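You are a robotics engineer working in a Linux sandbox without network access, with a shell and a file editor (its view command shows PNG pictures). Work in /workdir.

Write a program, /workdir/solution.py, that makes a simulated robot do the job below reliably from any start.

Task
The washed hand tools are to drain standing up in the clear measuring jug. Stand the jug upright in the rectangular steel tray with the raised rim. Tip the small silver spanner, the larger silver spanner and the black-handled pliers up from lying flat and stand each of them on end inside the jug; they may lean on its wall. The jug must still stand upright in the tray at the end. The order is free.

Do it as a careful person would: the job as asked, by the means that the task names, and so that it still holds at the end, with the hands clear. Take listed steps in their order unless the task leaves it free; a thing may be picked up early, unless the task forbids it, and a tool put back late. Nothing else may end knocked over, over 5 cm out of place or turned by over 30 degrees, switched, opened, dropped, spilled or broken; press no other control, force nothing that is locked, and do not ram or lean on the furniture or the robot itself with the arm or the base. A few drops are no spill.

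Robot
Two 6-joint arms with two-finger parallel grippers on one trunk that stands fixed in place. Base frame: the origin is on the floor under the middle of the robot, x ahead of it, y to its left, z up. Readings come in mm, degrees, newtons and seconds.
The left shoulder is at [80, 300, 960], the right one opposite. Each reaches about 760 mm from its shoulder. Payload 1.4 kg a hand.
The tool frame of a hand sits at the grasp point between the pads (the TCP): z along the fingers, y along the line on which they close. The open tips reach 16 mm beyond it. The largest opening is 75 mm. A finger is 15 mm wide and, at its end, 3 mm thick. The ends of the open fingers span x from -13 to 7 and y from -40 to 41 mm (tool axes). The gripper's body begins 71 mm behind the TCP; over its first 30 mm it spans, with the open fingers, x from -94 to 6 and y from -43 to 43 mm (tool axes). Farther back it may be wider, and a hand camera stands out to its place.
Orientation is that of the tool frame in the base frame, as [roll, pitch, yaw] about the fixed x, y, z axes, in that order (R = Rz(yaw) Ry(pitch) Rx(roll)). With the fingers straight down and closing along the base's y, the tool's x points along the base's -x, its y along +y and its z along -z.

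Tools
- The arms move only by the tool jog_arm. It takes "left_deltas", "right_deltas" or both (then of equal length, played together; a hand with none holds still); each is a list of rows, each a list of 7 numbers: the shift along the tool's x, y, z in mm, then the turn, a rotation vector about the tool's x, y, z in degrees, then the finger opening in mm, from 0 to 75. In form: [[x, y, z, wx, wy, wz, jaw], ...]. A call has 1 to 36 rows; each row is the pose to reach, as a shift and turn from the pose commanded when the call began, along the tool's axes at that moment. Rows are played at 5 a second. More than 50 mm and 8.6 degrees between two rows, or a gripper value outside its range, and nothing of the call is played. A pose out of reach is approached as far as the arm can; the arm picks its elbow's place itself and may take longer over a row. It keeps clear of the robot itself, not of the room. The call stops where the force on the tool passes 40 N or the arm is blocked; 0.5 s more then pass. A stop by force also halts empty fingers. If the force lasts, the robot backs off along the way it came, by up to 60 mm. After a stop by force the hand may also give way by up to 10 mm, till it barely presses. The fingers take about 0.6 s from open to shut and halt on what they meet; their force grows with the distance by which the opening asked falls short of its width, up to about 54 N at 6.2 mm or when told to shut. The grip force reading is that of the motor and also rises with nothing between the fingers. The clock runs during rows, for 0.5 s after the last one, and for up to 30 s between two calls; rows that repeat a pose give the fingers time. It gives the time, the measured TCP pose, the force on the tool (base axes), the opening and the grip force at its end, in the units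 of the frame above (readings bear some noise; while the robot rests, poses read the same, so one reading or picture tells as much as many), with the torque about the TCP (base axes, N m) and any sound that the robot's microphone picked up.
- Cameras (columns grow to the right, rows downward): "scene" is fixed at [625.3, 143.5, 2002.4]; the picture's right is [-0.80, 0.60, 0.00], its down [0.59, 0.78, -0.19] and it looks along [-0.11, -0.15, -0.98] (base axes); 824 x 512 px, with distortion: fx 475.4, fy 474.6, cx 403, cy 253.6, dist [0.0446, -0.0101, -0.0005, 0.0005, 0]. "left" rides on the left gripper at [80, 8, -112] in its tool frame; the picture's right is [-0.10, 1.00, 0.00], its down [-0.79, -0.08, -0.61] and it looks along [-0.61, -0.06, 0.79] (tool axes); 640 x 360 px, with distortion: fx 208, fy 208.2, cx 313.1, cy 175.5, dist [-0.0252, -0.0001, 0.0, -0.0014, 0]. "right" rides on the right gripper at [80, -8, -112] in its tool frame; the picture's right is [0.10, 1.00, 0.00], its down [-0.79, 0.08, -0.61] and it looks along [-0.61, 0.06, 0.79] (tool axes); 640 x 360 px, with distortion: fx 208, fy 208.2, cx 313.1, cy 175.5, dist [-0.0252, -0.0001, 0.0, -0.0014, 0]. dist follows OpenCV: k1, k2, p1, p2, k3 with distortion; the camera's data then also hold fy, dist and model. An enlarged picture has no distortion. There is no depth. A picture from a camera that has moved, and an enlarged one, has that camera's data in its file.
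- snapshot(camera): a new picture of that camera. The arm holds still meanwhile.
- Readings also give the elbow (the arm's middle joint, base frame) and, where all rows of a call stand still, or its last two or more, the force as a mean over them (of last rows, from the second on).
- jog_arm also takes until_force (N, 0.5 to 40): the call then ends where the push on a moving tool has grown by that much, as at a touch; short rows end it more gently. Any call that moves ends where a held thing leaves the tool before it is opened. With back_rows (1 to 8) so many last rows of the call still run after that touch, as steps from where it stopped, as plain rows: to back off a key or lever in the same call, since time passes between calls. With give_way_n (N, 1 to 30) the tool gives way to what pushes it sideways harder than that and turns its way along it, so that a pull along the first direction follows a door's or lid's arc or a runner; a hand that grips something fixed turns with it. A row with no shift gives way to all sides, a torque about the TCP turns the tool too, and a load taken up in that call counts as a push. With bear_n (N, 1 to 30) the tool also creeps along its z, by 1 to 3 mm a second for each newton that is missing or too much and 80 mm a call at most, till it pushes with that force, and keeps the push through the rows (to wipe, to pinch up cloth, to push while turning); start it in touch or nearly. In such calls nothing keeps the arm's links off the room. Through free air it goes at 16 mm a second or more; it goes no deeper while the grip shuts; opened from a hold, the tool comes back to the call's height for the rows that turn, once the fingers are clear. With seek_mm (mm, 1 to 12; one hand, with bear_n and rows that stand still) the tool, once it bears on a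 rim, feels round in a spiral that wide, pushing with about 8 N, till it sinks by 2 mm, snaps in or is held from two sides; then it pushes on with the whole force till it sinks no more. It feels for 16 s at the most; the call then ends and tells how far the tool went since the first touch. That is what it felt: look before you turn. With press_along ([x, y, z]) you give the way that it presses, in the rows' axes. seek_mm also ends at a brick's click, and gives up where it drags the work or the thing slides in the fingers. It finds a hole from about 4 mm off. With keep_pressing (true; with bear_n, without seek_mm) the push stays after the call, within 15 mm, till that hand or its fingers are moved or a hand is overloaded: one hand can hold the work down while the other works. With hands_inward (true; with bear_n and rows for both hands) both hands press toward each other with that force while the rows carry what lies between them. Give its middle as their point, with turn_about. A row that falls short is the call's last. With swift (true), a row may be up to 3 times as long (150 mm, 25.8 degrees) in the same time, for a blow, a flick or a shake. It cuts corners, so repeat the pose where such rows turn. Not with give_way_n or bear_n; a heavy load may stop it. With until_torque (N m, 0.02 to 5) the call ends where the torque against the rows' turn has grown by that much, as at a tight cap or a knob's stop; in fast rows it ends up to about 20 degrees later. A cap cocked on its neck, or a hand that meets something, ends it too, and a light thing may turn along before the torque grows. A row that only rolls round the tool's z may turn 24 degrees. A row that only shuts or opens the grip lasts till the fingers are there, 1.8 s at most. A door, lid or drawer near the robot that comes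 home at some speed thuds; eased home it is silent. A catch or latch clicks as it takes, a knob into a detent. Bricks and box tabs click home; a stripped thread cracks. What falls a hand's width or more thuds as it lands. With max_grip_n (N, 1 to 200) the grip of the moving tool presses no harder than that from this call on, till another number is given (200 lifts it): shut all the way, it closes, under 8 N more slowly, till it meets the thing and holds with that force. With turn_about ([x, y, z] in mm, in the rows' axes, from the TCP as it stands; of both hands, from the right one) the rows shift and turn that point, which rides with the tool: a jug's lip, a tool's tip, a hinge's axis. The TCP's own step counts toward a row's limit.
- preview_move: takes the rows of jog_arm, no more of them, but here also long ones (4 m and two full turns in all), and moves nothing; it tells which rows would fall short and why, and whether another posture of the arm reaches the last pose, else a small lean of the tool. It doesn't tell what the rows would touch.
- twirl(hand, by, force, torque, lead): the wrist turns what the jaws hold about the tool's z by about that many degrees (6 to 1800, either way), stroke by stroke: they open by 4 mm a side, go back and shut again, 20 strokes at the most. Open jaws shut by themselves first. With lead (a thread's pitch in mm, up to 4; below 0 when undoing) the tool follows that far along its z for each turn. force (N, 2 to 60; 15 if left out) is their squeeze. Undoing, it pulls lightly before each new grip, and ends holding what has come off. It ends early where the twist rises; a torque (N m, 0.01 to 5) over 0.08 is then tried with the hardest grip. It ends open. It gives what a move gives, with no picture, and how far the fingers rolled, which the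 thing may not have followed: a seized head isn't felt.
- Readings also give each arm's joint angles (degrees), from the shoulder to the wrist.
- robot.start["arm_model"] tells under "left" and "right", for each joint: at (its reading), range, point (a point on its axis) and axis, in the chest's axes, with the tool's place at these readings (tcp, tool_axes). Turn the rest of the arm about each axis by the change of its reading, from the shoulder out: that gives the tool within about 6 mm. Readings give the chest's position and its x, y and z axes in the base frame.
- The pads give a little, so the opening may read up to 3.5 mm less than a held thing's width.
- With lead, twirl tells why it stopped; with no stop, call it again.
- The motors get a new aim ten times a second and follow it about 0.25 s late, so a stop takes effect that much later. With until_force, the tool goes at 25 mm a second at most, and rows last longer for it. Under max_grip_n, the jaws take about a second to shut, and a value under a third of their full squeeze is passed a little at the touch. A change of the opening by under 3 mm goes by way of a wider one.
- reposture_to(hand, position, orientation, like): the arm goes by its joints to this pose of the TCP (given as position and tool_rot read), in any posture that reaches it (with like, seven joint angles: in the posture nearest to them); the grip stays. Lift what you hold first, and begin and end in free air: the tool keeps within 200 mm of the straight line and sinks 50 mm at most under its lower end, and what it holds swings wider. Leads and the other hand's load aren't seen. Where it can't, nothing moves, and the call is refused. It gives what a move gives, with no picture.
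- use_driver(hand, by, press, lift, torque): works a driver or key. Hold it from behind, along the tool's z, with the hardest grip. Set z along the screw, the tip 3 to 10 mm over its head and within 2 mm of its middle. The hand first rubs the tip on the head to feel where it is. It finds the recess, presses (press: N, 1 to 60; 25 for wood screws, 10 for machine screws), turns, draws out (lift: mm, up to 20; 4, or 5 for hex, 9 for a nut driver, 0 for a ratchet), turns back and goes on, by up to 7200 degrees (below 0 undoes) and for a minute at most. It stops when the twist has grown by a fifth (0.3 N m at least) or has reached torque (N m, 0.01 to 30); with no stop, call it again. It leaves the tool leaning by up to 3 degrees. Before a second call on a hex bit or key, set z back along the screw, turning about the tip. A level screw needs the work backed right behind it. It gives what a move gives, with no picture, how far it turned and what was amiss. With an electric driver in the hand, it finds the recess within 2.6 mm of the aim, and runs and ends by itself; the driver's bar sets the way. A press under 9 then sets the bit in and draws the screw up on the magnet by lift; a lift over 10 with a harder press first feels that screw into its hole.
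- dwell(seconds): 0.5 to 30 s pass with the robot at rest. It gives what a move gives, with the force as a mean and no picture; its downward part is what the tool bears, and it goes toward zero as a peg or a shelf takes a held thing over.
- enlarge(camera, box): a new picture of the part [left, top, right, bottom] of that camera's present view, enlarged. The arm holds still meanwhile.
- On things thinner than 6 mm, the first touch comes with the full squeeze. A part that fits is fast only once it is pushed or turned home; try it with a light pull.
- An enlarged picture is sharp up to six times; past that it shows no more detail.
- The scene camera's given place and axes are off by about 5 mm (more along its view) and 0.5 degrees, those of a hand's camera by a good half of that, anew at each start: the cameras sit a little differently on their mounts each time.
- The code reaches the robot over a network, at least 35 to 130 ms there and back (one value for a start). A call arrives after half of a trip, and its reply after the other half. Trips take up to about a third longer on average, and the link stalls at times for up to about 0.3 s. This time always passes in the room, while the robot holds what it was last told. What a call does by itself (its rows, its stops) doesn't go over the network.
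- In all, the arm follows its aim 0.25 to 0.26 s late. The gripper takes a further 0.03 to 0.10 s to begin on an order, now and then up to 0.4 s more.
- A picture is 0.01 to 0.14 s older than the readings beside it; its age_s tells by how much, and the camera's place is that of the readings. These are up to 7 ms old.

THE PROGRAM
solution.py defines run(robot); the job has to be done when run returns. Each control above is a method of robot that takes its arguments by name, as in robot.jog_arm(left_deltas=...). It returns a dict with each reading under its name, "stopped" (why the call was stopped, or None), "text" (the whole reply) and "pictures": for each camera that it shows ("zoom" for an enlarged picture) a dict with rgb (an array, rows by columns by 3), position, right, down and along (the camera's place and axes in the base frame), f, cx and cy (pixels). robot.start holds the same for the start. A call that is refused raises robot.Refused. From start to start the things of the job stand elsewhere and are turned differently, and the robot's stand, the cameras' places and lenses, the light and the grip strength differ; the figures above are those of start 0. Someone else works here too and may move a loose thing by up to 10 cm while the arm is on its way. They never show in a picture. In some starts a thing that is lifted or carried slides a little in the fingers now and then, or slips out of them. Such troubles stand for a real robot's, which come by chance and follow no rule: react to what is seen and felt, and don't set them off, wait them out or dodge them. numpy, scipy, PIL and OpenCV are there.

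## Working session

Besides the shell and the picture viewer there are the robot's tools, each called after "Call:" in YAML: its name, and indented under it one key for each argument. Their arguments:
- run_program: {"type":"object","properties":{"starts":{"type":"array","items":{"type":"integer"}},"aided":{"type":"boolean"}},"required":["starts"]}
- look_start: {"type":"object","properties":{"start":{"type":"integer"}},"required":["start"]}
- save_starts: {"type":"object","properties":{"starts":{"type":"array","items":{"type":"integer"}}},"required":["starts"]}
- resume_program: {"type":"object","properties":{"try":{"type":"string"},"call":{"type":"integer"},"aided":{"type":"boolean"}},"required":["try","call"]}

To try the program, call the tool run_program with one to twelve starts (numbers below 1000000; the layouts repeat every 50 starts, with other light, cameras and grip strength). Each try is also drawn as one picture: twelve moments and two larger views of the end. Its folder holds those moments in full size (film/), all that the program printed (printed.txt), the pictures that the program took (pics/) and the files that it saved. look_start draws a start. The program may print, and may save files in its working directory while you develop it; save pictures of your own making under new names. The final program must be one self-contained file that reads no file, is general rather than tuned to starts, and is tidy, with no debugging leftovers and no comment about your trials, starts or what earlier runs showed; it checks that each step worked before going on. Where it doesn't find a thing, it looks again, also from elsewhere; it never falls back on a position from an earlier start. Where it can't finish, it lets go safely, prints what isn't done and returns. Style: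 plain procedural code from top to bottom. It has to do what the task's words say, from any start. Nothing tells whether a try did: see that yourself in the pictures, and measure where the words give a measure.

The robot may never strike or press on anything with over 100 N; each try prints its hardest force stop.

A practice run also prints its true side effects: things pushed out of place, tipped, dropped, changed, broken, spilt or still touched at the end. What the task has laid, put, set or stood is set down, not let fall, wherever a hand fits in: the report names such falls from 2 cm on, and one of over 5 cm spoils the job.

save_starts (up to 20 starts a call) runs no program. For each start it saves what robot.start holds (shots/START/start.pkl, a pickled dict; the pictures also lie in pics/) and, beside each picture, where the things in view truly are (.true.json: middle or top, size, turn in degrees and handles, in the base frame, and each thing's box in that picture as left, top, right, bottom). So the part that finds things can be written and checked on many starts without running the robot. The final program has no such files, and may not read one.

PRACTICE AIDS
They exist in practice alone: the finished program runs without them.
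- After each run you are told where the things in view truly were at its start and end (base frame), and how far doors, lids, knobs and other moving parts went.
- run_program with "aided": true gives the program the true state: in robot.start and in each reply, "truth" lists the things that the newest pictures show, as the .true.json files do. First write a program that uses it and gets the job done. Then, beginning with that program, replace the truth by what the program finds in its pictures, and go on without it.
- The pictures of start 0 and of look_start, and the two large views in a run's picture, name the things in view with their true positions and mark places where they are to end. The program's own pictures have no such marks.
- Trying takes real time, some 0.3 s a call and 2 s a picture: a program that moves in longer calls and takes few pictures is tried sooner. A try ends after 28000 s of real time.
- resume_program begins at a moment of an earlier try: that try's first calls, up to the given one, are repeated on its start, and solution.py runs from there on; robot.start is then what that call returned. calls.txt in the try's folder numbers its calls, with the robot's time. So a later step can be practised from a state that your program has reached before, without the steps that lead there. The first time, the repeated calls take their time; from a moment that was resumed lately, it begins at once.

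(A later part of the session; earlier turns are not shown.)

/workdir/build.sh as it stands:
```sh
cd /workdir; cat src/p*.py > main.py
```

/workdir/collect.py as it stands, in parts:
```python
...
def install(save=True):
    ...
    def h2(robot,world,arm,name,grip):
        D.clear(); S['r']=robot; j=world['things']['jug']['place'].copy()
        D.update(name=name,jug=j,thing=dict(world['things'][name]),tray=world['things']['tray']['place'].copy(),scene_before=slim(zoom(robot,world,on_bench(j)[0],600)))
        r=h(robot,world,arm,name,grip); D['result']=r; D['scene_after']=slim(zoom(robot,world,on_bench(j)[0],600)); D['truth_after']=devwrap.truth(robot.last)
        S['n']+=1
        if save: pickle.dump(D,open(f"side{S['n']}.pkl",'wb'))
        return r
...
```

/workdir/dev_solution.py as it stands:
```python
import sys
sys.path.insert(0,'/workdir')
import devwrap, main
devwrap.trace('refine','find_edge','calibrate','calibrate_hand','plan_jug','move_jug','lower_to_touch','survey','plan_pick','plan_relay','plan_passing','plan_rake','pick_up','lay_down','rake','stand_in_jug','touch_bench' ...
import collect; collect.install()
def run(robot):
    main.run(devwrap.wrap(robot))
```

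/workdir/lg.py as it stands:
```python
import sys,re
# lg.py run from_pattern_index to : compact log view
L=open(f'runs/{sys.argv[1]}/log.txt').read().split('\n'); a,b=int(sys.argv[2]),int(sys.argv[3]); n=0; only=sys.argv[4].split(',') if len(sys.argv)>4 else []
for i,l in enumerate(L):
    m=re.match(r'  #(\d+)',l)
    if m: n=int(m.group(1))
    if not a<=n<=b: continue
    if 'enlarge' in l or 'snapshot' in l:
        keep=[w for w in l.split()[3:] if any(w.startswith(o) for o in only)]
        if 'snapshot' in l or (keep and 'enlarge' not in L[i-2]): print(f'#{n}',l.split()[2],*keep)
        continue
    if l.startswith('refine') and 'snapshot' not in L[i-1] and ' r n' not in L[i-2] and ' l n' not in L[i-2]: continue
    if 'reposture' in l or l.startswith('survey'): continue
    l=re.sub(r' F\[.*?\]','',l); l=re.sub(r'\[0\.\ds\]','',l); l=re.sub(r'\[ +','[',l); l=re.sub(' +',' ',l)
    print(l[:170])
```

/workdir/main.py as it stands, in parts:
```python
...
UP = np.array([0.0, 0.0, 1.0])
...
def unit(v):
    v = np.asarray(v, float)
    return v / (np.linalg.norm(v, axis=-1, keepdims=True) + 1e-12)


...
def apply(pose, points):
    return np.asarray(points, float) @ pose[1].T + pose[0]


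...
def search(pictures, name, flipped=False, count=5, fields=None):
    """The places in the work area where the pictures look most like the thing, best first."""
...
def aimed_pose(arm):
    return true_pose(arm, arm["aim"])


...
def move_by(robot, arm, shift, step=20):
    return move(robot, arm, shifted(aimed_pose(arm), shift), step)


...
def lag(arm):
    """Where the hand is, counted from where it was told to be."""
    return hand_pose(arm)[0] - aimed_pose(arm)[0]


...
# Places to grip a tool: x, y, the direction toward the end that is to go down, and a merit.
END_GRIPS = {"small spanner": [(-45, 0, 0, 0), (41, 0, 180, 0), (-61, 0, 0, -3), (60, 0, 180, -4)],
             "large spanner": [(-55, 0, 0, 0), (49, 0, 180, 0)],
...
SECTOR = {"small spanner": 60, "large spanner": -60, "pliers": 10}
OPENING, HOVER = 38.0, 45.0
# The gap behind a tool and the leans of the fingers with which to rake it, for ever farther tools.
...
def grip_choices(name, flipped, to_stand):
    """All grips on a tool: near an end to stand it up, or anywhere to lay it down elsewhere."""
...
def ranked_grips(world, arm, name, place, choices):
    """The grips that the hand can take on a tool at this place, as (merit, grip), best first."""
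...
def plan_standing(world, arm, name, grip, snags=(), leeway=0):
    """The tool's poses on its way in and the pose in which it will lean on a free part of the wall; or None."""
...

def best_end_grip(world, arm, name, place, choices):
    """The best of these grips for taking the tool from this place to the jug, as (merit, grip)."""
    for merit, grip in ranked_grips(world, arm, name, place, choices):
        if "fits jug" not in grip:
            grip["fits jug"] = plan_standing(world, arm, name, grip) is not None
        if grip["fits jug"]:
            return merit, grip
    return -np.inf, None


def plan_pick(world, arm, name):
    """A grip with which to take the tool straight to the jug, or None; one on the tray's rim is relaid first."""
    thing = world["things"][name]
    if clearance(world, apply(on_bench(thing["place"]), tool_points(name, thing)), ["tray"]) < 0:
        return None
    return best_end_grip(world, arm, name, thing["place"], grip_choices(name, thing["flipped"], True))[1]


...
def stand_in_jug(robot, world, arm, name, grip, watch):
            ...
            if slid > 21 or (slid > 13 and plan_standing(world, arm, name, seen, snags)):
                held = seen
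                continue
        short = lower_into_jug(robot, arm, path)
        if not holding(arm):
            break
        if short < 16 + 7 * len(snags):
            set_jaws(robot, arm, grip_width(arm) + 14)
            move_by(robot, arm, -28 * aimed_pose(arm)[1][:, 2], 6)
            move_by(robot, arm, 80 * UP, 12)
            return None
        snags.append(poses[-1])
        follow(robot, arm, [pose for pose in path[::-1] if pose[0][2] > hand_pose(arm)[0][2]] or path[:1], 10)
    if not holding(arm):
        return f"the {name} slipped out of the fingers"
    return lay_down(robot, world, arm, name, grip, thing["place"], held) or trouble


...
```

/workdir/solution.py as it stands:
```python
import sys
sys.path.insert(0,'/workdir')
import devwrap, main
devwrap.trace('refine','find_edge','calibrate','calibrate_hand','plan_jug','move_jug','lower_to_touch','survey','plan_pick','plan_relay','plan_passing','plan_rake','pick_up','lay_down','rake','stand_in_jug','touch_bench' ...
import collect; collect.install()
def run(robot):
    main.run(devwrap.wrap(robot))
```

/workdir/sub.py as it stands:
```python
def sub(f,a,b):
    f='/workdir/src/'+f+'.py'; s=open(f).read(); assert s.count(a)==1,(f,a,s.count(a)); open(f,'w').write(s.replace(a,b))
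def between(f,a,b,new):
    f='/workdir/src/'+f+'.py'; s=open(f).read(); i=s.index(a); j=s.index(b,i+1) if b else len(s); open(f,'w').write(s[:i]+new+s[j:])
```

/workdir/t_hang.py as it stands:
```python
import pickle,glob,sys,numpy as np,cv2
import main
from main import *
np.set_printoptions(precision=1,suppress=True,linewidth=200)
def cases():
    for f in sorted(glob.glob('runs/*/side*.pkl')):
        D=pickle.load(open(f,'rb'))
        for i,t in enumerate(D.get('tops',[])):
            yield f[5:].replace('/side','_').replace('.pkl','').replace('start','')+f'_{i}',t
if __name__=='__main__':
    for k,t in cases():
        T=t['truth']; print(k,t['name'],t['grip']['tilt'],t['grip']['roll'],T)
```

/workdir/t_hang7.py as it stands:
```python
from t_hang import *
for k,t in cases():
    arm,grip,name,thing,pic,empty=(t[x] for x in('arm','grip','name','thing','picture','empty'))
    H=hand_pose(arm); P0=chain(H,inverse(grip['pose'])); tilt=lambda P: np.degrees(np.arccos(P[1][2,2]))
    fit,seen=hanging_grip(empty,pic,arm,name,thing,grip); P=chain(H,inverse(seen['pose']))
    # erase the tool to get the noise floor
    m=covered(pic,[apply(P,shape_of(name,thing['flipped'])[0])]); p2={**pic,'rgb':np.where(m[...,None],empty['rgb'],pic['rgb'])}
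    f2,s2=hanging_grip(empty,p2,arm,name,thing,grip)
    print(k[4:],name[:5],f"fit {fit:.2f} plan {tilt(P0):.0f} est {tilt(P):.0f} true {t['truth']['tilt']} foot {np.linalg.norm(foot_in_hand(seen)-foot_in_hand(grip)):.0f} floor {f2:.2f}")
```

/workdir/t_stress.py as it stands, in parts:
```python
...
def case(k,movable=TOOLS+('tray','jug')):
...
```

View /workdir/pics/a.png

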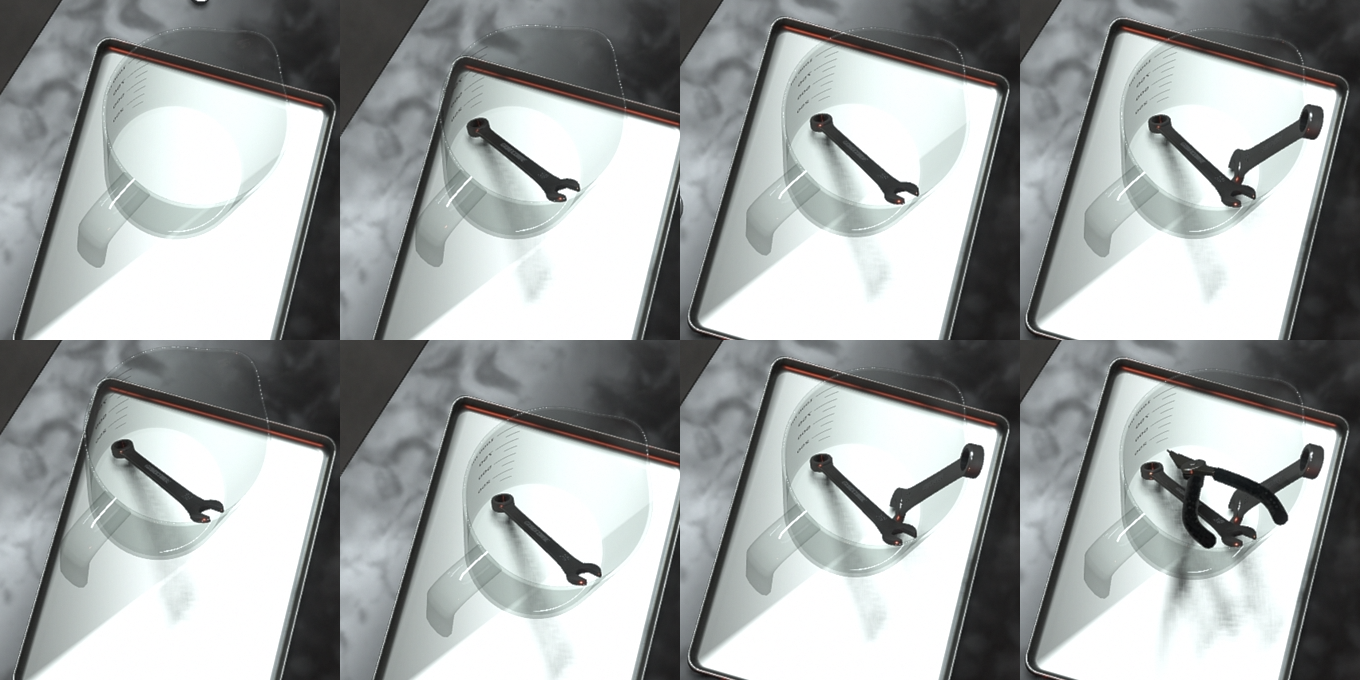

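```bash
cd /workdir; python lg.py 027_start53 132 160 jug,small; python lg.py 027_start53 246 263 jug,large
```

```text
 #132 t217.3 l n18 err [-1.7 1.7 1. ] [0.3 0.2 0.1] at [576.1 -39. 1232.5] w21.6/0 g56.2 
#133 scene jug[612,-77,976]y-101t0z904 small[597,-56,1177]y136t100z1107
refine(pic jug [610.9 -62.6 260.2]) -> (0.47,[610.9 -62.7 260.1]) 
still_there(left jug) -> True 
#134 right jug[612,-77,976]y-101t0z904 small[597,-56,1177]y136t100z1107
SIDE small fit 0.46 turn [-1.3 2.2 -0.3] foot moved 5 tilt plan 101 est 99 true 100 [2.5 -5. 4.3]
 #135 t219.8 l n6 err [-1.1 2.6 0.8] [0.3 0.3 0.1] at [581.3 -41.2 1218.8] w21.6/0 g56.3 
 #136 t221.6 l n6 err [-1.9 1.2 2.3] [0.2 0.1 -0. ] at [585.1 -46. 1206.7] w21.6/0 g56.2 
 #137 t223.6 l n7 err [1.7 -0.2 -10.9] [1. 1.3 0.1] at [588. -46.4 1178.8] w21.6/0 g55.5 
 #138 t225.6 l n6 err [-1.1 2. 0.7] [0.2 -0. 0.1] at [589.7 -47.4 1177. ] w21.6/0 g56.0 
 #139 t227.5 l n7 err [0.4 -0.1 -8.7] [0.8 1. 0. ] at [590.3 -49.2 1152.6] w21.6/0 g56.7 
 #140 t229.5 l n6 err [-1.7 2.6 1.3] [0.2 0.1 0. ] at [592.8 -49.4 1148. ] w21.6/0 g55.6 
 #141 t231.3 l n6 err [-0.5 0.6 -5.8] [0.8 1. 0. ] at [593.4 -51.1 1125.8] w21.6/0 g56.1 
 #142 t233.1 l n6 err [-2.3 0.2 -0.2] [0.2 0.1 -0.2] at [596.1 -54.1 1117.3] w21.6/0 g55.8 
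 #143 t234.8 l n6 err [-1.1 1.4 -6.8] [0.8 1. 0.1] at [596.3 -52.9 1094.9] w21.6/0 g56.4 
 #144 t236.6 l n6 err [-1.6 1.3 3.4] [0. -0.2 -0. ] at [600.4 -55.5 1090.2] w21.6/0 g55.8 
 #145 t238.4 l n6 err [-1.3 0.6 -2.6] [0.5 0.5 -0.1] at [599.4 -56.2 1069.4] w21.6/0 g56.3 
 #146 t240.2 l n6 err [-1.7 0.2 3.9] [0.2 -0. -0.2] at [604.4 -59. 1061.1] w21.6/0 g55.8 
 #147 t241.0 l n1 err [-1.8 1.1 0.4] [0.4 0.4 -0.1] at [604.5 -58. 1051.9] w21.6/0 g56.1 
 #148 t241.8 l n1 err [-1.9 0.7 3.9] [0.3 0.2 -0.1] at [604.3 -57.9 1051.4] w21.6/0 g55.9 
 #149 t242.5 l n1 err [-2. 1.2 2.9] [0.4 0.4 -0. ] at [604.4 -57.9 1047.4] w21.6/0 g55.8 
 #150 t243.3 l n1 err [-1.6 0.9 3.3] [0.4 0.3 -0. ] at [604.5 -58. 1042.9] w21.6/0 g56.1 
 #151 t244.1 l n1 err [-0. -0.2 6.6] [-0.2 -0.5 -0. ] at [606.1 -59. 1042.7] w21.6/0 g56.2 
 #152 t244.9 l n1 err [1.5 -1.5 10.3] [-0.6 -1.2 -0.1] at [607.7 -60. 1041.9] w21.6/0 g56.3 
lower_to_touch(left 1011.93 7) -> True 
lower_into_jug(left ..) -> -0.02 
 #153 t245.9 l n1 err [2.8 -1.8 10.3] [-0.9 -1.7 -0.1] at [608.5 -60.6 1042.2] w35.7/36 g0.0 
 #154 t248.3 l n9 err [3.9 -3.2 0.8] [-0.3 -0.7 -0.1] at [588.5 -47.8 1043.1] w35.7/36 g0.0 
 #155 t251.0 l n11 err [0.6 -1. 1. ] [0.1 -0.1 -0.2] at [585. -45.9 1123.5] w35.7/36 g0.0 
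stand_in_jug(left small spanner grip(a12 b0 [62.9 -0. 16.7]) (right,pic)) -> None 
 #156 t258.7 l n35 err [0.2 2. 4.1] [0.6 -0.4 0.3] at [136.6 571.4 1099.4] w35.7/36 g0.0 
 #158 t265.4 r n27 err [1.8 -1.2 1.1] [0.3 0.1 0.7] at [145.8 -547.9 1088.3] w74.7/75 g0.1 
#160 scene jug[595,-71,976]y-100t0z904 small[599,-62,962]y-23t48z907
change_in_jug(pic pic [610.9 -62.6 260.2]) -> 5321.61 
put_in_jug(left small spanner grip(a12 b0 [62.9 -0. 16.7])) -> None [1.2s]
#246 scene jug[595,-71,976]y-100t0z904 large[593,-53,1182]y-38t99z1096
refine(pic jug [594.3 -56.5 259.7]) -> (0.42,[594.3 -56.8 259.6]) 
still_there(left jug) -> True 
#247 right jug[595,-71,976]y-100t0z904 large[593,-53,1182]y-38t99z1096
SIDE large fit 0.56 turn [-0.7 1.5 -0.1] foot moved 4 tilt plan 99 est 98 true 99 [2. -1.9 2.1]
 #248 t379.5 l n6 err [3.2 0.2 -17.2] [1.4 2.1 -0.2] at [577. -43. 1211.9] w12.2/0 g56.2 
 #249 t381.3 l n6 err [-0.2 2.6 -2.6] [0.6 0.7 0.2] at [580.8 -44.7 1213.3] w12.2/0 g55.6 
 #250 t383.1 l n6 err [1. 1.2 -8.4] [1. 1.5 0.1] at [583. -47.4 1192.3] w12.2/0 g55.8 
 #251 t385.0 l n7 err [-1.4 2.7 -2.9] [0.6 0.8 0.2] at [588.1 -50.6 1183.6] w12.2/0 g55.9 
 #252 t386.8 l n6 err [-0.2 1.6 -9.3] [1. 1.4 0.1] at [590.6 -52.2 1162.5] w12.2/0 g56.0 
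 #253 t388.8 l n7 err [-1.5 2.7 -1.2] [0.5 0.7 0.1] at [596.3 -55.8 1156.2] w12.2/0 g56.6 
 #254 t390.6 l n6 err [-1.2 2.4 -7. ] [0.9 1.3 0.1] at [598.1 -57. 1134.9] w12.2/0 g55.8 
 #255 t392.6 l n7 err [-0.9 1.7 -0.5] [0.4 0.4 0.1] at [605.5 -62.7 1126.3] w12.2/0 g55.7 
 #256 t394.4 l n6 err [-1.7 2.3 -1.2] [0.6 0.6 0.2] at [605.9 -63. 1110.8] w12.1/0 g55.9 
 #257 t396.1 l n6 err [-1.4 2.4 -2.3] [0.5 0.5 0.2] at [607.4 -63.9 1095.1] w12.2/0 g56.0 
 #258 t398.1 l n7 err [-1.7 2.7 12.8] [-0.5 -0.9 0.2] at [614.2 -68.3 1094.8] w12.2/0 g56.2 
 #259 t399.9 l n6 err [-2.4 2.9 13.8] [-0.2 -0.5 0.2] at [614.8 -68.3 1080.3] w12.1/0 g56.7 
lower_into_jug(left ..) -> 28.49 
 #260 t406.1 l n28 err [2.8 -0.3 -14.1] [1.1 1.6 -0.1] at [575.2 -42.2 1230.8] w12.1/0 g55.9 
 #261 t406.9 l n1 err [1.6 1.3 -10. ] [1. 1.4 0. ] at [576.6 -41.7 1234.5] w12.1/0 g56.1 
#262 scene jug[620,-87,976]y-108t0z904 large[593,-55,1187]y-38t98z1100
refine(pic jug [594.3 -56.5 259.7]) -> (0.07,[594.6 -57.9 258.3]) 
best_find(jug (pic) {4.0:.,142.0:.}) -> {place:[621.1 -73.4 117.7],flipped:False,fit:0.40} 
still_there(left jug) -> False 
 #263 t414.9 l n34 err [-1.4 0.3 -0.4] [0.8 0.6 -0.8] at [540.7 315. 1023.6] w12.1/0 g56.0 
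```

```bash
cd /workdir; for r in runs/01[5-9]_* runs/02*; do b=$(basename $r); [ -f $r/log.txt ] && echo $b $(python hi.py $b | tail -1 | sed -E 's/\[[^]]*\]y-?[0-9]+//g'); done; cat runs/027_start53/printed.txt | tail -20; ls runs/027_start53
```

```text
015_start14 jugt0z904 smallt48z906 larget126z905 plierst60z903
015_start19 jugt0z904 smallt85z904 larget63z907 plierst123z905
015_start9 jugt0z904 smallt118z905 larget61z905 plierst59z906
016_start12 jugt0z904 smallt71z907 larget76z906 plierst180z-2
016_start3 jugt0z904 smallt76z908 larget1z898 plierst0z898
016_start4 jugt0z904 smallt77z908 larget64z907 plierst86z908
016_start8 jugt0z904 smallt76z908 larget72z904 plierst59z905
022_start0 jugt0z904 smallt72z907 larget61z907 plierst120z904
022_start1 jugt0z904 smallt56z905 larget74z907 plierst58z906
022_start12 jugt0z904 smallt48z906 larget123z903 plierst180z902
022_start2 jugt0z904 smallt73z906 larget73z905 plierst58z906
022_start3 jugt0z904 smallt47z907 larget56z907 plierst0z898
022_start5 jugt0z904 smallt74z907 larget76z905 plierst70z907
025_start0 jugt0z904 smallt73z907 larget57z906 plierst58z905
025_start12 jugt0z904 smallt76z906 larget74z907 plierst58z906
025_start6 jugt0z904 smallt52z905 larget106z903 plierst58z905
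025_start62 jugt0z904 smallt73z907 larget123z903 plierst72z907
025_start7 jugt0z904 smallt49z905 larget77z904 plierst59z905
026_start3
027_start10 jugt0z904 smallt132z904 larget60z905 plierst61z905
027_start112 jugt0z904 smallt78z906 larget77z907 plierst58z906
027_start50 jugt0z904 smallt64z907 larget57z907 plierst60z905
027_start53 jugt0z904 smallt50z905 larget79z907 plierst57z905
027_start55 jugt0z904 smallt69z907 larget109z906 plierst58z906
027_start57 jugt0z904 smallt49z906 larget74z907 plierst58z906
Looking again: the jug is no longer where it was seen.
The jug stands in the tray with all three tools in it.
calls.txt
film
film.png
log.txt
pics
printed.txt
side1.pkl
side2.pkl
side3.pkl
side4.pkl
solution.py
```

```bash
cd /workdir; cat > t_tilts.py <<'E'
import re,sys,glob
for r in sorted(sum((glob.glob(f'runs/{p}*') for p in sys.argv[1:]),[])):
    try: L=open(r+'/log.txt').read().split('\n')
    except: continue
    last={}; out=[]; jug0=None; at=None
    for i,l in enumerate(L):
        if l.startswith('  #') and ('enlarge' in l or 'snapshot' in l):
            for m in re.finditer(r'(jug|small|large|pliers)\[(-?\d+),(-?\d+),(-?\d+)\]y(-?\d+)t(\d+)z(-?\d+)',l): last[m[1]]=[int(v) for v in m.groups()[1:]]
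        if l.startswith('still_there') and 'jug' in l: jug0=list(last.get('jug',[0,0]))
        if l.startswith('lower_into_jug'):
            short=l.split('->')[1].split()[0]; e=[x for x in L[i-3:i] if ' err ' in x]; at=re.search(r'at \[(.*?)\]',e[-1])[1].split()[2] if e else '?'
        if l.startswith('put_in_jug') and '-> None' in l:
            m=re.search(r'\((\w+) (\w+).*grip\((a\S+ b\S+) \[ *(\S+)',l); t=lambda k: min(last[k][4],180-last[k][4]) if k in last and last[k][2]>930 else '-'
            out.append(f"{m[1][0]}:{m[2][0]} {m[3].replace(' ','')} x{m[4].split('.')[0]} s{short[:4].rstrip('.')} z{at[:4]} j{last['jug'][0]-jug0[0]},{last['jug'][1]-jug0[1]} [{t('small')} {t('large')} {t('pliers')}]")
    print(r[5:].replace('start',''),' | '.join(out))
E
python t_tilts.py 015 016 022 025 027
```

```text
015_14 l:s a24b0 x46 s0.70 z1022 j0,0 [65 - -] | l:l a12b0 x-57 s5.12 z1058 j0,0 [65 54 -] | l:p a24b-20 x-67 s-5.2 z1059 j0,0 [48 54 60]
015_19 l:s a18b0 x-65 s0.48 z1045 j0,4 [79 - -] | l:l a18b0 x-59 s2.42 z1057 j0,0 [77 68 -] | l:p a16b-20 x-65 s-5.6 z1057 j-1,1 [85 63 57]
015_9 l:s a12b0 x-63 s11.7 z1055 j-2,-2 [63 - -] | l:l a18b0 x53 s3.83 z1052 j-3,1 [63 56 -] | l:p a8b10 x-64 s-0.3 z1056 j1,0 [62 61 59]
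016_12 l:s a24b0 x46 s1.48 z1023 j2,-1 [67 - -] | l:l a12b0 x-57 s2.31 z1055 j2,0 [71 76 -]
016_3 r:s a24b0 x46 s-0.2 z1025 j-4,-4 [76 - -]
016_4 l:s a24b0 x46 s-1.9 z1023 j0,0 [76 - -] | l:l a24b0 x54 s-0.2 z1049 j0,0 [76 64 -] | l:p a24b-10 x-67 s1.97 z1066 j0,0 [77 64 86]
016_8 l:s a24b0 x-50 s-1.5 z1029 j-2,-1 [76 - -] | l:l a24b0 x-60 s-1.3 z1054 j0,0 [76 67 -] | l:p a0b0 x-62 s-0.3 z1054 j0,1 [76 72 59]
022_0 l:s a24b0 x-50 s4.11 z1033 j0,0 [72 - -] | l:l a24b0 x54 s-2.2 z1044 j1,-1 [72 63 -] | l:p a24b10 x-67 s2.14 z1063 j16,-9 [72 61 60]
022_1 l:s a24b0 x46 s-1.0 z1021 j0,0 [65 - -] | l:l a24b0 x-60 s3.15 z1059 j0,0 [65 74 -] | l:p a24b0 x-67 s-0.7 z1063 j-2,0 [56 74 58]
022_12 l:s a24b0 x46 s1.14 z1024 j0,0 [68 - -] | l:l a18b0 x-59 s4.39 z1059 j0,0 [69 76 -] | l:p a16b10 x-66 s0.07 z1059 j-26,41 [48 56 61]
022_2 l:s a30b0 x-52 s1.13 z1032 j-8,-3 [72 - -] | l:l a12b0 x-57 s1.46 z1054 j1,0 [73 73 -] | l:p a24b-10 x-67 s5.44 z1069 j0,1 [73 73 58]
022_3 l:s a12b0 x62 s0.96 z1042 j-15,7 [47 - -] | l:l a12b0 x-57 s-4.6 z1048 j-5,-3 [47 56 -]
022_5 l:s a24b0 x-50 s3.49 z1033 j0,0 [74 - -] | l:l a18b0 x-59 s-1.3 z1053 j0,0 [74 75 -] | l:p a8b-10 x-63 s-0.5 z1060 j-1,-1 [74 76 70]
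025_0 l:s a24b0 x-50 s4.11 z1033 j1,0 [73 - -] | l:l a24b0 x54 s-2.1 z1046 j0,0 [73 55 -] | l:p a24b10 x-67 s0.04 z1061 j4,-1 [73 57 58]
025_12 l:s a24b0 x46 s0.83 z1024 j0,0 [68 - -] | l:l a18b0 x-59 s6.16 z1061 j0,0 [76 75 -] | l:p a8b10 x-64 s-2.2 z1053 j-2,1 [76 74 58]
025_6 l:s a18b0 x45 s-0.5 z1016 j0,-1 [47 - -] | l:l a24b0 x-60 s4.64 z1060 j0,0 [47 75 -] | l:p a24b0 x-67 s1.63 z1062 j1,0 [52 74 58]
025_62 l:s a24b0 x46 s-2.4 z1022 j0,0 [74 - -] | l:l a24b0 x-60 s-0.0 z1056 j-1,0 [73 57 -] | l:p a8b10 x-64 s-6.5 z1050 j1,0 [73 57 72]
025_7 l:s a18b0 x45 s1.54 z1018 j0,0 [60 - -] | l:l a24b0 x54 s-2.4 z1047 j0,0 [47 76 -] | l:p a0b0 x-62 s6.78 z1065 j0,0 [49 77 59]
027_10 l:s a24b0 x-50 s5.17 z1033 j0,0 [49 - -] | l:l a24b0 x-60 s5.36 z1061 j0,0 [48 60 -] | l:p a24b-10 x-67 s3.44 z1069 j0,0 [48 60 61]
027_112 l:s a24b0 x46 s0.21 z1023 j1,0 [67 - -] | l:l a24b0 x-60 s1.22 z1057 j0,0 [78 77 -] | l:p a8b10 x-64 s-3.8 z1054 j0,1 [78 77 58]
027_50 l:s a18b0 x-49 s5.13 z1030 j0,-1 [65 - -] | l:l a24b0 x54 s-6.4 z1046 j-2,2 [65 56 -] | l:p a24b10 x-67 s-5.1 z1058 j0,-1 [64 57 60]
027_53 l:s a12b0 x62 s-0.0 z1041 j-17,6 [48 - -] | r:l a12b0 x-57 s0.51 z1054 j1,0 [48 80 -] | l:p a8b-10 x-63 s3.90 z1065 j0,-1 [50 79 57]
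027_55 l:s a24b0 x-50 s2.37 z1032 j0,0 [72 - -] | l:l a18b0 x-59 s2.32 z1057 j0,0 [72 65 -] | l:p a8b-10 x-63 s3.28 z1065 j-1,0 [69 71 58]
027_57 l:s a18b0 x45 s-1.3 z1015 j0,-1 [59 - -] | l:l a24b0 x54 s-2.4 z1047 j2,1 [47 75 -] | l:p a16b0 x-65 s-0.6 z1062 j-1,0 [49 74 58]
```

```bash
cd /workdir; cat > t_up.py <<'E'
from t_stress import *
for k in (0,5,10,3):
    w,A,n=case(k); a=A['left' if k!=3 else 'right']; J=w['things']['jug']['place']; print(k,J.round())
    for name in TOOLS:
        o=[]
        for g in grip_choices(name,False,True):
            if g['roll']: continue
            p=plan_standing(w,a,name,g); s='-'
            if p:
                way,rest=p; up=unit(g['top']-g['foot']); L=lambda P: np.degrees(np.arccos((P[1]@up)[2])); f=apply(rest,g['foot'])[:2]-J[:2]
                s=f"{f@unit((rest[1]@up)[:2]):.0f}/{L(way[-1]):.0f}/{L(rest):.0f}"
            o.append(f"x{g['pose'][0][0]:.0f}a{g['tilt']}:{s}")
        print('  ',name[0],*o)
E
python t_up.py
```

```text
0 [525.  14.  36.]
   s x-48a12:-4/24/26 x-49a18:-4/22/26 x-51a24:8/14/20 x-52a30:18/10/16 x44a12:- x45a18:-16/28/30 x47a24:-4/20/24 x48a30:18/10/16 x-64a12:8/14/20 x-65a18:18/8/16 x-67a24:18/8/16 x-68a30:18/8/16 x63a12:-4/18/24 x64a18:18/10/16 x66a24:18/8/16 x67a30:18/8/16
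   l x-58a12:18/8/16 x-59a18:18/8/16 x-61a24:18/8/16 x-62a30:18/8/16 x52a12:-4/18/24 x53a18:18/8/16 x55a24:18/8/16 x56a30:18/8/16
   p x-62a0:-4/8/18 x-64a8:-4/8/18 x-66a16:-4/8/18 x-68a24:-4/8/18 x-62a0:-4/10/18 x-64a8:-4/8/18 x-66a16:-4/8/18 x-68a24:-4/8/18
5 [436.  -4. 248.]
   s x-48a12:-4/24/26 x-49a18:-4/22/26 x-51a24:8/16/20 x-52a30:18/10/16 x44a12:- x45a18:-16/28/30 x47a24:-4/22/24 x48a30:8/16/20 x-64a12:8/14/20 x-65a18:18/8/16 x-67a24:18/10/16 x-68a30:18/10/16 x63a12:-4/18/24 x64a18:18/8/16 x66a24:18/10/16 x67a30:18/10/16
   l x-58a12:18/8/16 x-59a18:18/8/16 x-61a24:18/8/16 x-62a30:18/8/16 x52a12:-16/22/26 x53a18:18/8/16 x55a24:18/8/16 x56a30:18/8/16
   p x-62a0:-4/8/18 x-64a8:-4/8/18 x-66a16:-4/8/18 x-68a24:-4/8/18 x-62a0:-4/10/18 x-64a8:-4/8/18 x-66a16:-4/8/18 x-68a24:-4/8/18
10 [604.  19.  38.]
   s x-48a12:- x-49a18:-4/16/26 x-51a24:18/8/16 x-52a30:-4/8/26 x44a12:- x45a18:- x47a24:8/10/20 x48a30:-16/10/30 x-64a12:8/14/20 x-65a18:18/8/16 x-67a24:8/8/20 x-68a30:-16/8/30 x63a12:-4/18/24 x64a18:18/10/16 x66a24:8/8/20 x67a30:-16/8/30
   l x-58a12:18/8/16 x-59a18:18/8/16 x-61a24:-4/8/24 x-62a30:- x52a12:8/12/20 x53a18:18/8/16 x55a24:-4/8/24 x56a30:-
   p x-62a0:-4/8/18 x-64a8:-4/8/18 x-66a16:-4/8/18 x-68a24:-16/8/24 x-62a0:-4/10/18 x-64a8:-4/8/18 x-66a16:-4/8/18 x-68a24:-4/8/18
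3 [613. -62. -99.]
   s x-48a12:- x-49a18:18/14/16 x-51a24:18/10/16 x-52a30:-4/8/26 x44a12:- x45a18:-16/20/30 x47a24:-4/14/24 x48a30:8/8/20 x-64a12:8/14/20 x-65a18:18/8/16 x-67a24:18/8/16 x-68a30:-16/8/30 x63a12:-4/18/24 x64a18:18/8/16 x66a24:18/8/16 x67a30:-16/8/30
   l x-58a12:18/8/16 x-59a18:18/8/16 x-61a24:8/8/20 x-62a30:-16/8/28 x52a12:8/12/20 x53a18:18/8/16 x55a24:8/8/20 x56a30:-16/8/26
   p x-62a0:-4/8/18 x-64a8:-4/8/18 x-66a16:-4/8/18 x-68a24:-4/8/18 x-62a0:-4/10/18 x-64a8:-4/8/18 x-66a16:-4/8/18 x-68a24:-4/8/18
```

```bash
cd /workdir; python - <<'E'
from sub import *
between('p7','def best_end_grip','def plan_pick','''def resting_lean(world, arm, name, grip):
    """How far from upright the tool will stand in the jug when put there with this grip; 90 if it can't be."""
    plan = plan_standing(world, arm, name, grip)
    return np.degrees(np.arccos(plan[1][1][2] @ unit(grip["top"] - grip["foot"]))) if plan else 90


def best_end_grip(world, arm, name, place, choices):
    """The best of these grips for taking the tool from this place to the jug, as (merit, grip)."""
    best = -np.inf, None
    for merit, grip in ranked_grips(world, arm, name, place, choices):
        if merit > best[0]:
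            grip["lean"] = grip.get("lean") or resting_lean(world, arm, name, grip)
            merit -= 0.3 * max(grip["lean"] - 18, 0)
            if grip["lean"] < MOST_LEAN[name] and merit > best[0]:
                best = merit, grip
    return best


''')
sub('p7','''OPENING, HOVER''','''MOST_LEAN = {"small spanner": 25, "large spanner": 35, "pliers": 35}
OPENING, HOVER''')
sub('p8','''            move_by(robot, arm, -28 * aimed_pose(arm)[1][:, 2], 6)
''','''            move_by(robot, arm, (lag(arm)[2] + 5) * UP)
            move_by(robot, arm, -28 * aimed_pose(arm)[1][:, 2], 6)
''')
sub('p7','''(60, 0, 180, -4)]''','''(60, 0, 180, -5)]''')
sub('p7','''(41, 0, 180, 0), (-61''','''(41, 0, 180, -0.5), (-61''')
E
sh build.sh; sed -i "s/o.append(h+n\[0\]+(f\"b{g\['roll'\]}\" if g\['roll'\] else ''))/o.append(h+n[0]+(f\"b{g['roll']}\" if g['roll'] else '')+(f\"x{g['pose'][0][0]:.0f}a{g['tilt']}L{g['lean']:.0f}\" if n[0]=='s' else ''))/" t_stress.py; (python t_stress.py 0 60 > /tmp/s1.txt &  python t_stress.py 60 130 > /tmp/s2.txt; wait); cat /tmp/s1.txt /tmp/s2.txt | cut -c1-220
```

```text
0  True sx-52a30L16 l p:lay(29) pb10 2s
1  True sx48a30L20 l:lay(30) l pb-10 2s
2  True s:lay(5) sx-51a24L16 l pb-10 1s
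3  True s:lay(89) sx63a12L20 l:rake75(80) l p:rake0(54) pb-10 4s
4  True sx47a24L16 l:lay(24) l pb-10 2s
5  True s:lay(30) sx-52a30L16 l pb-10 2s
6  True sx63a12L24 l p:lay(87) p 2s
7  True sx-52a30L16 l p:lay(73) pb-10 2s
8  True sx-51a24L16 l:rake0(60) l p:rake0(120) pb10 2s
9  True s:rake75(70) sx-51a24L20 l:rake0(27) l p:rake0(110) pb10 2s
10  True sx-51a24L16 l:rake75(140) l p:rake0(46) pb-10 2s
11  True sx-52a30L16 l:lay(25) l pb10 2s
12  True sx48a30L16 l:lay(93) l p:lay(41) pb10 2s
13  True s:lay(9) sx48a30L16 l p 2s
14  True s:lay(8) sx48a30L20 l p:lay(64) pb-10 2s
15  True sx-52a30L16 l:lay(6) l p:lay(18) pb10 3s
16  True sx-52a30L16 l p:lay(29) pb10 2s
17  True sx-51a24L16 l pb10 1s
18  True sx48a30L16 l:lay(33) l p:lay(79) p 2s
19  True s:lay(23) sx-51a24L16 l p:rake0(32) pb-10 1s
23 tr True Rs:lay(490) Rsx48a30L16 l:rake75(90) l:lay(209) Rl:lay(525) Rl p:rake0(62) pb-10 14s
79 tr True s:lay(252) Rs:lay(210) Rsx63a12L20 l:lay(138) Rl:lay(251) Rl p:rake0(70) p:lay(38) pb-10 21s
129 no jug plan ('tray', array([ 537.5, -317.5,  -68. ]), array([679.9,  72.8,  91.2]))
```

```bash
cd /workdir; sed -i "s/if save: pickle/if save and (r or S['n']<2): pickle/" collect.py; cp dev_solution.py solution.py; mkdir -p keep; for d in runs/027*; do mkdir -p keep/$(basename $d); cp $d/side*.pkl keep/$(basename $d)/; done
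```

```text
(no output)
```

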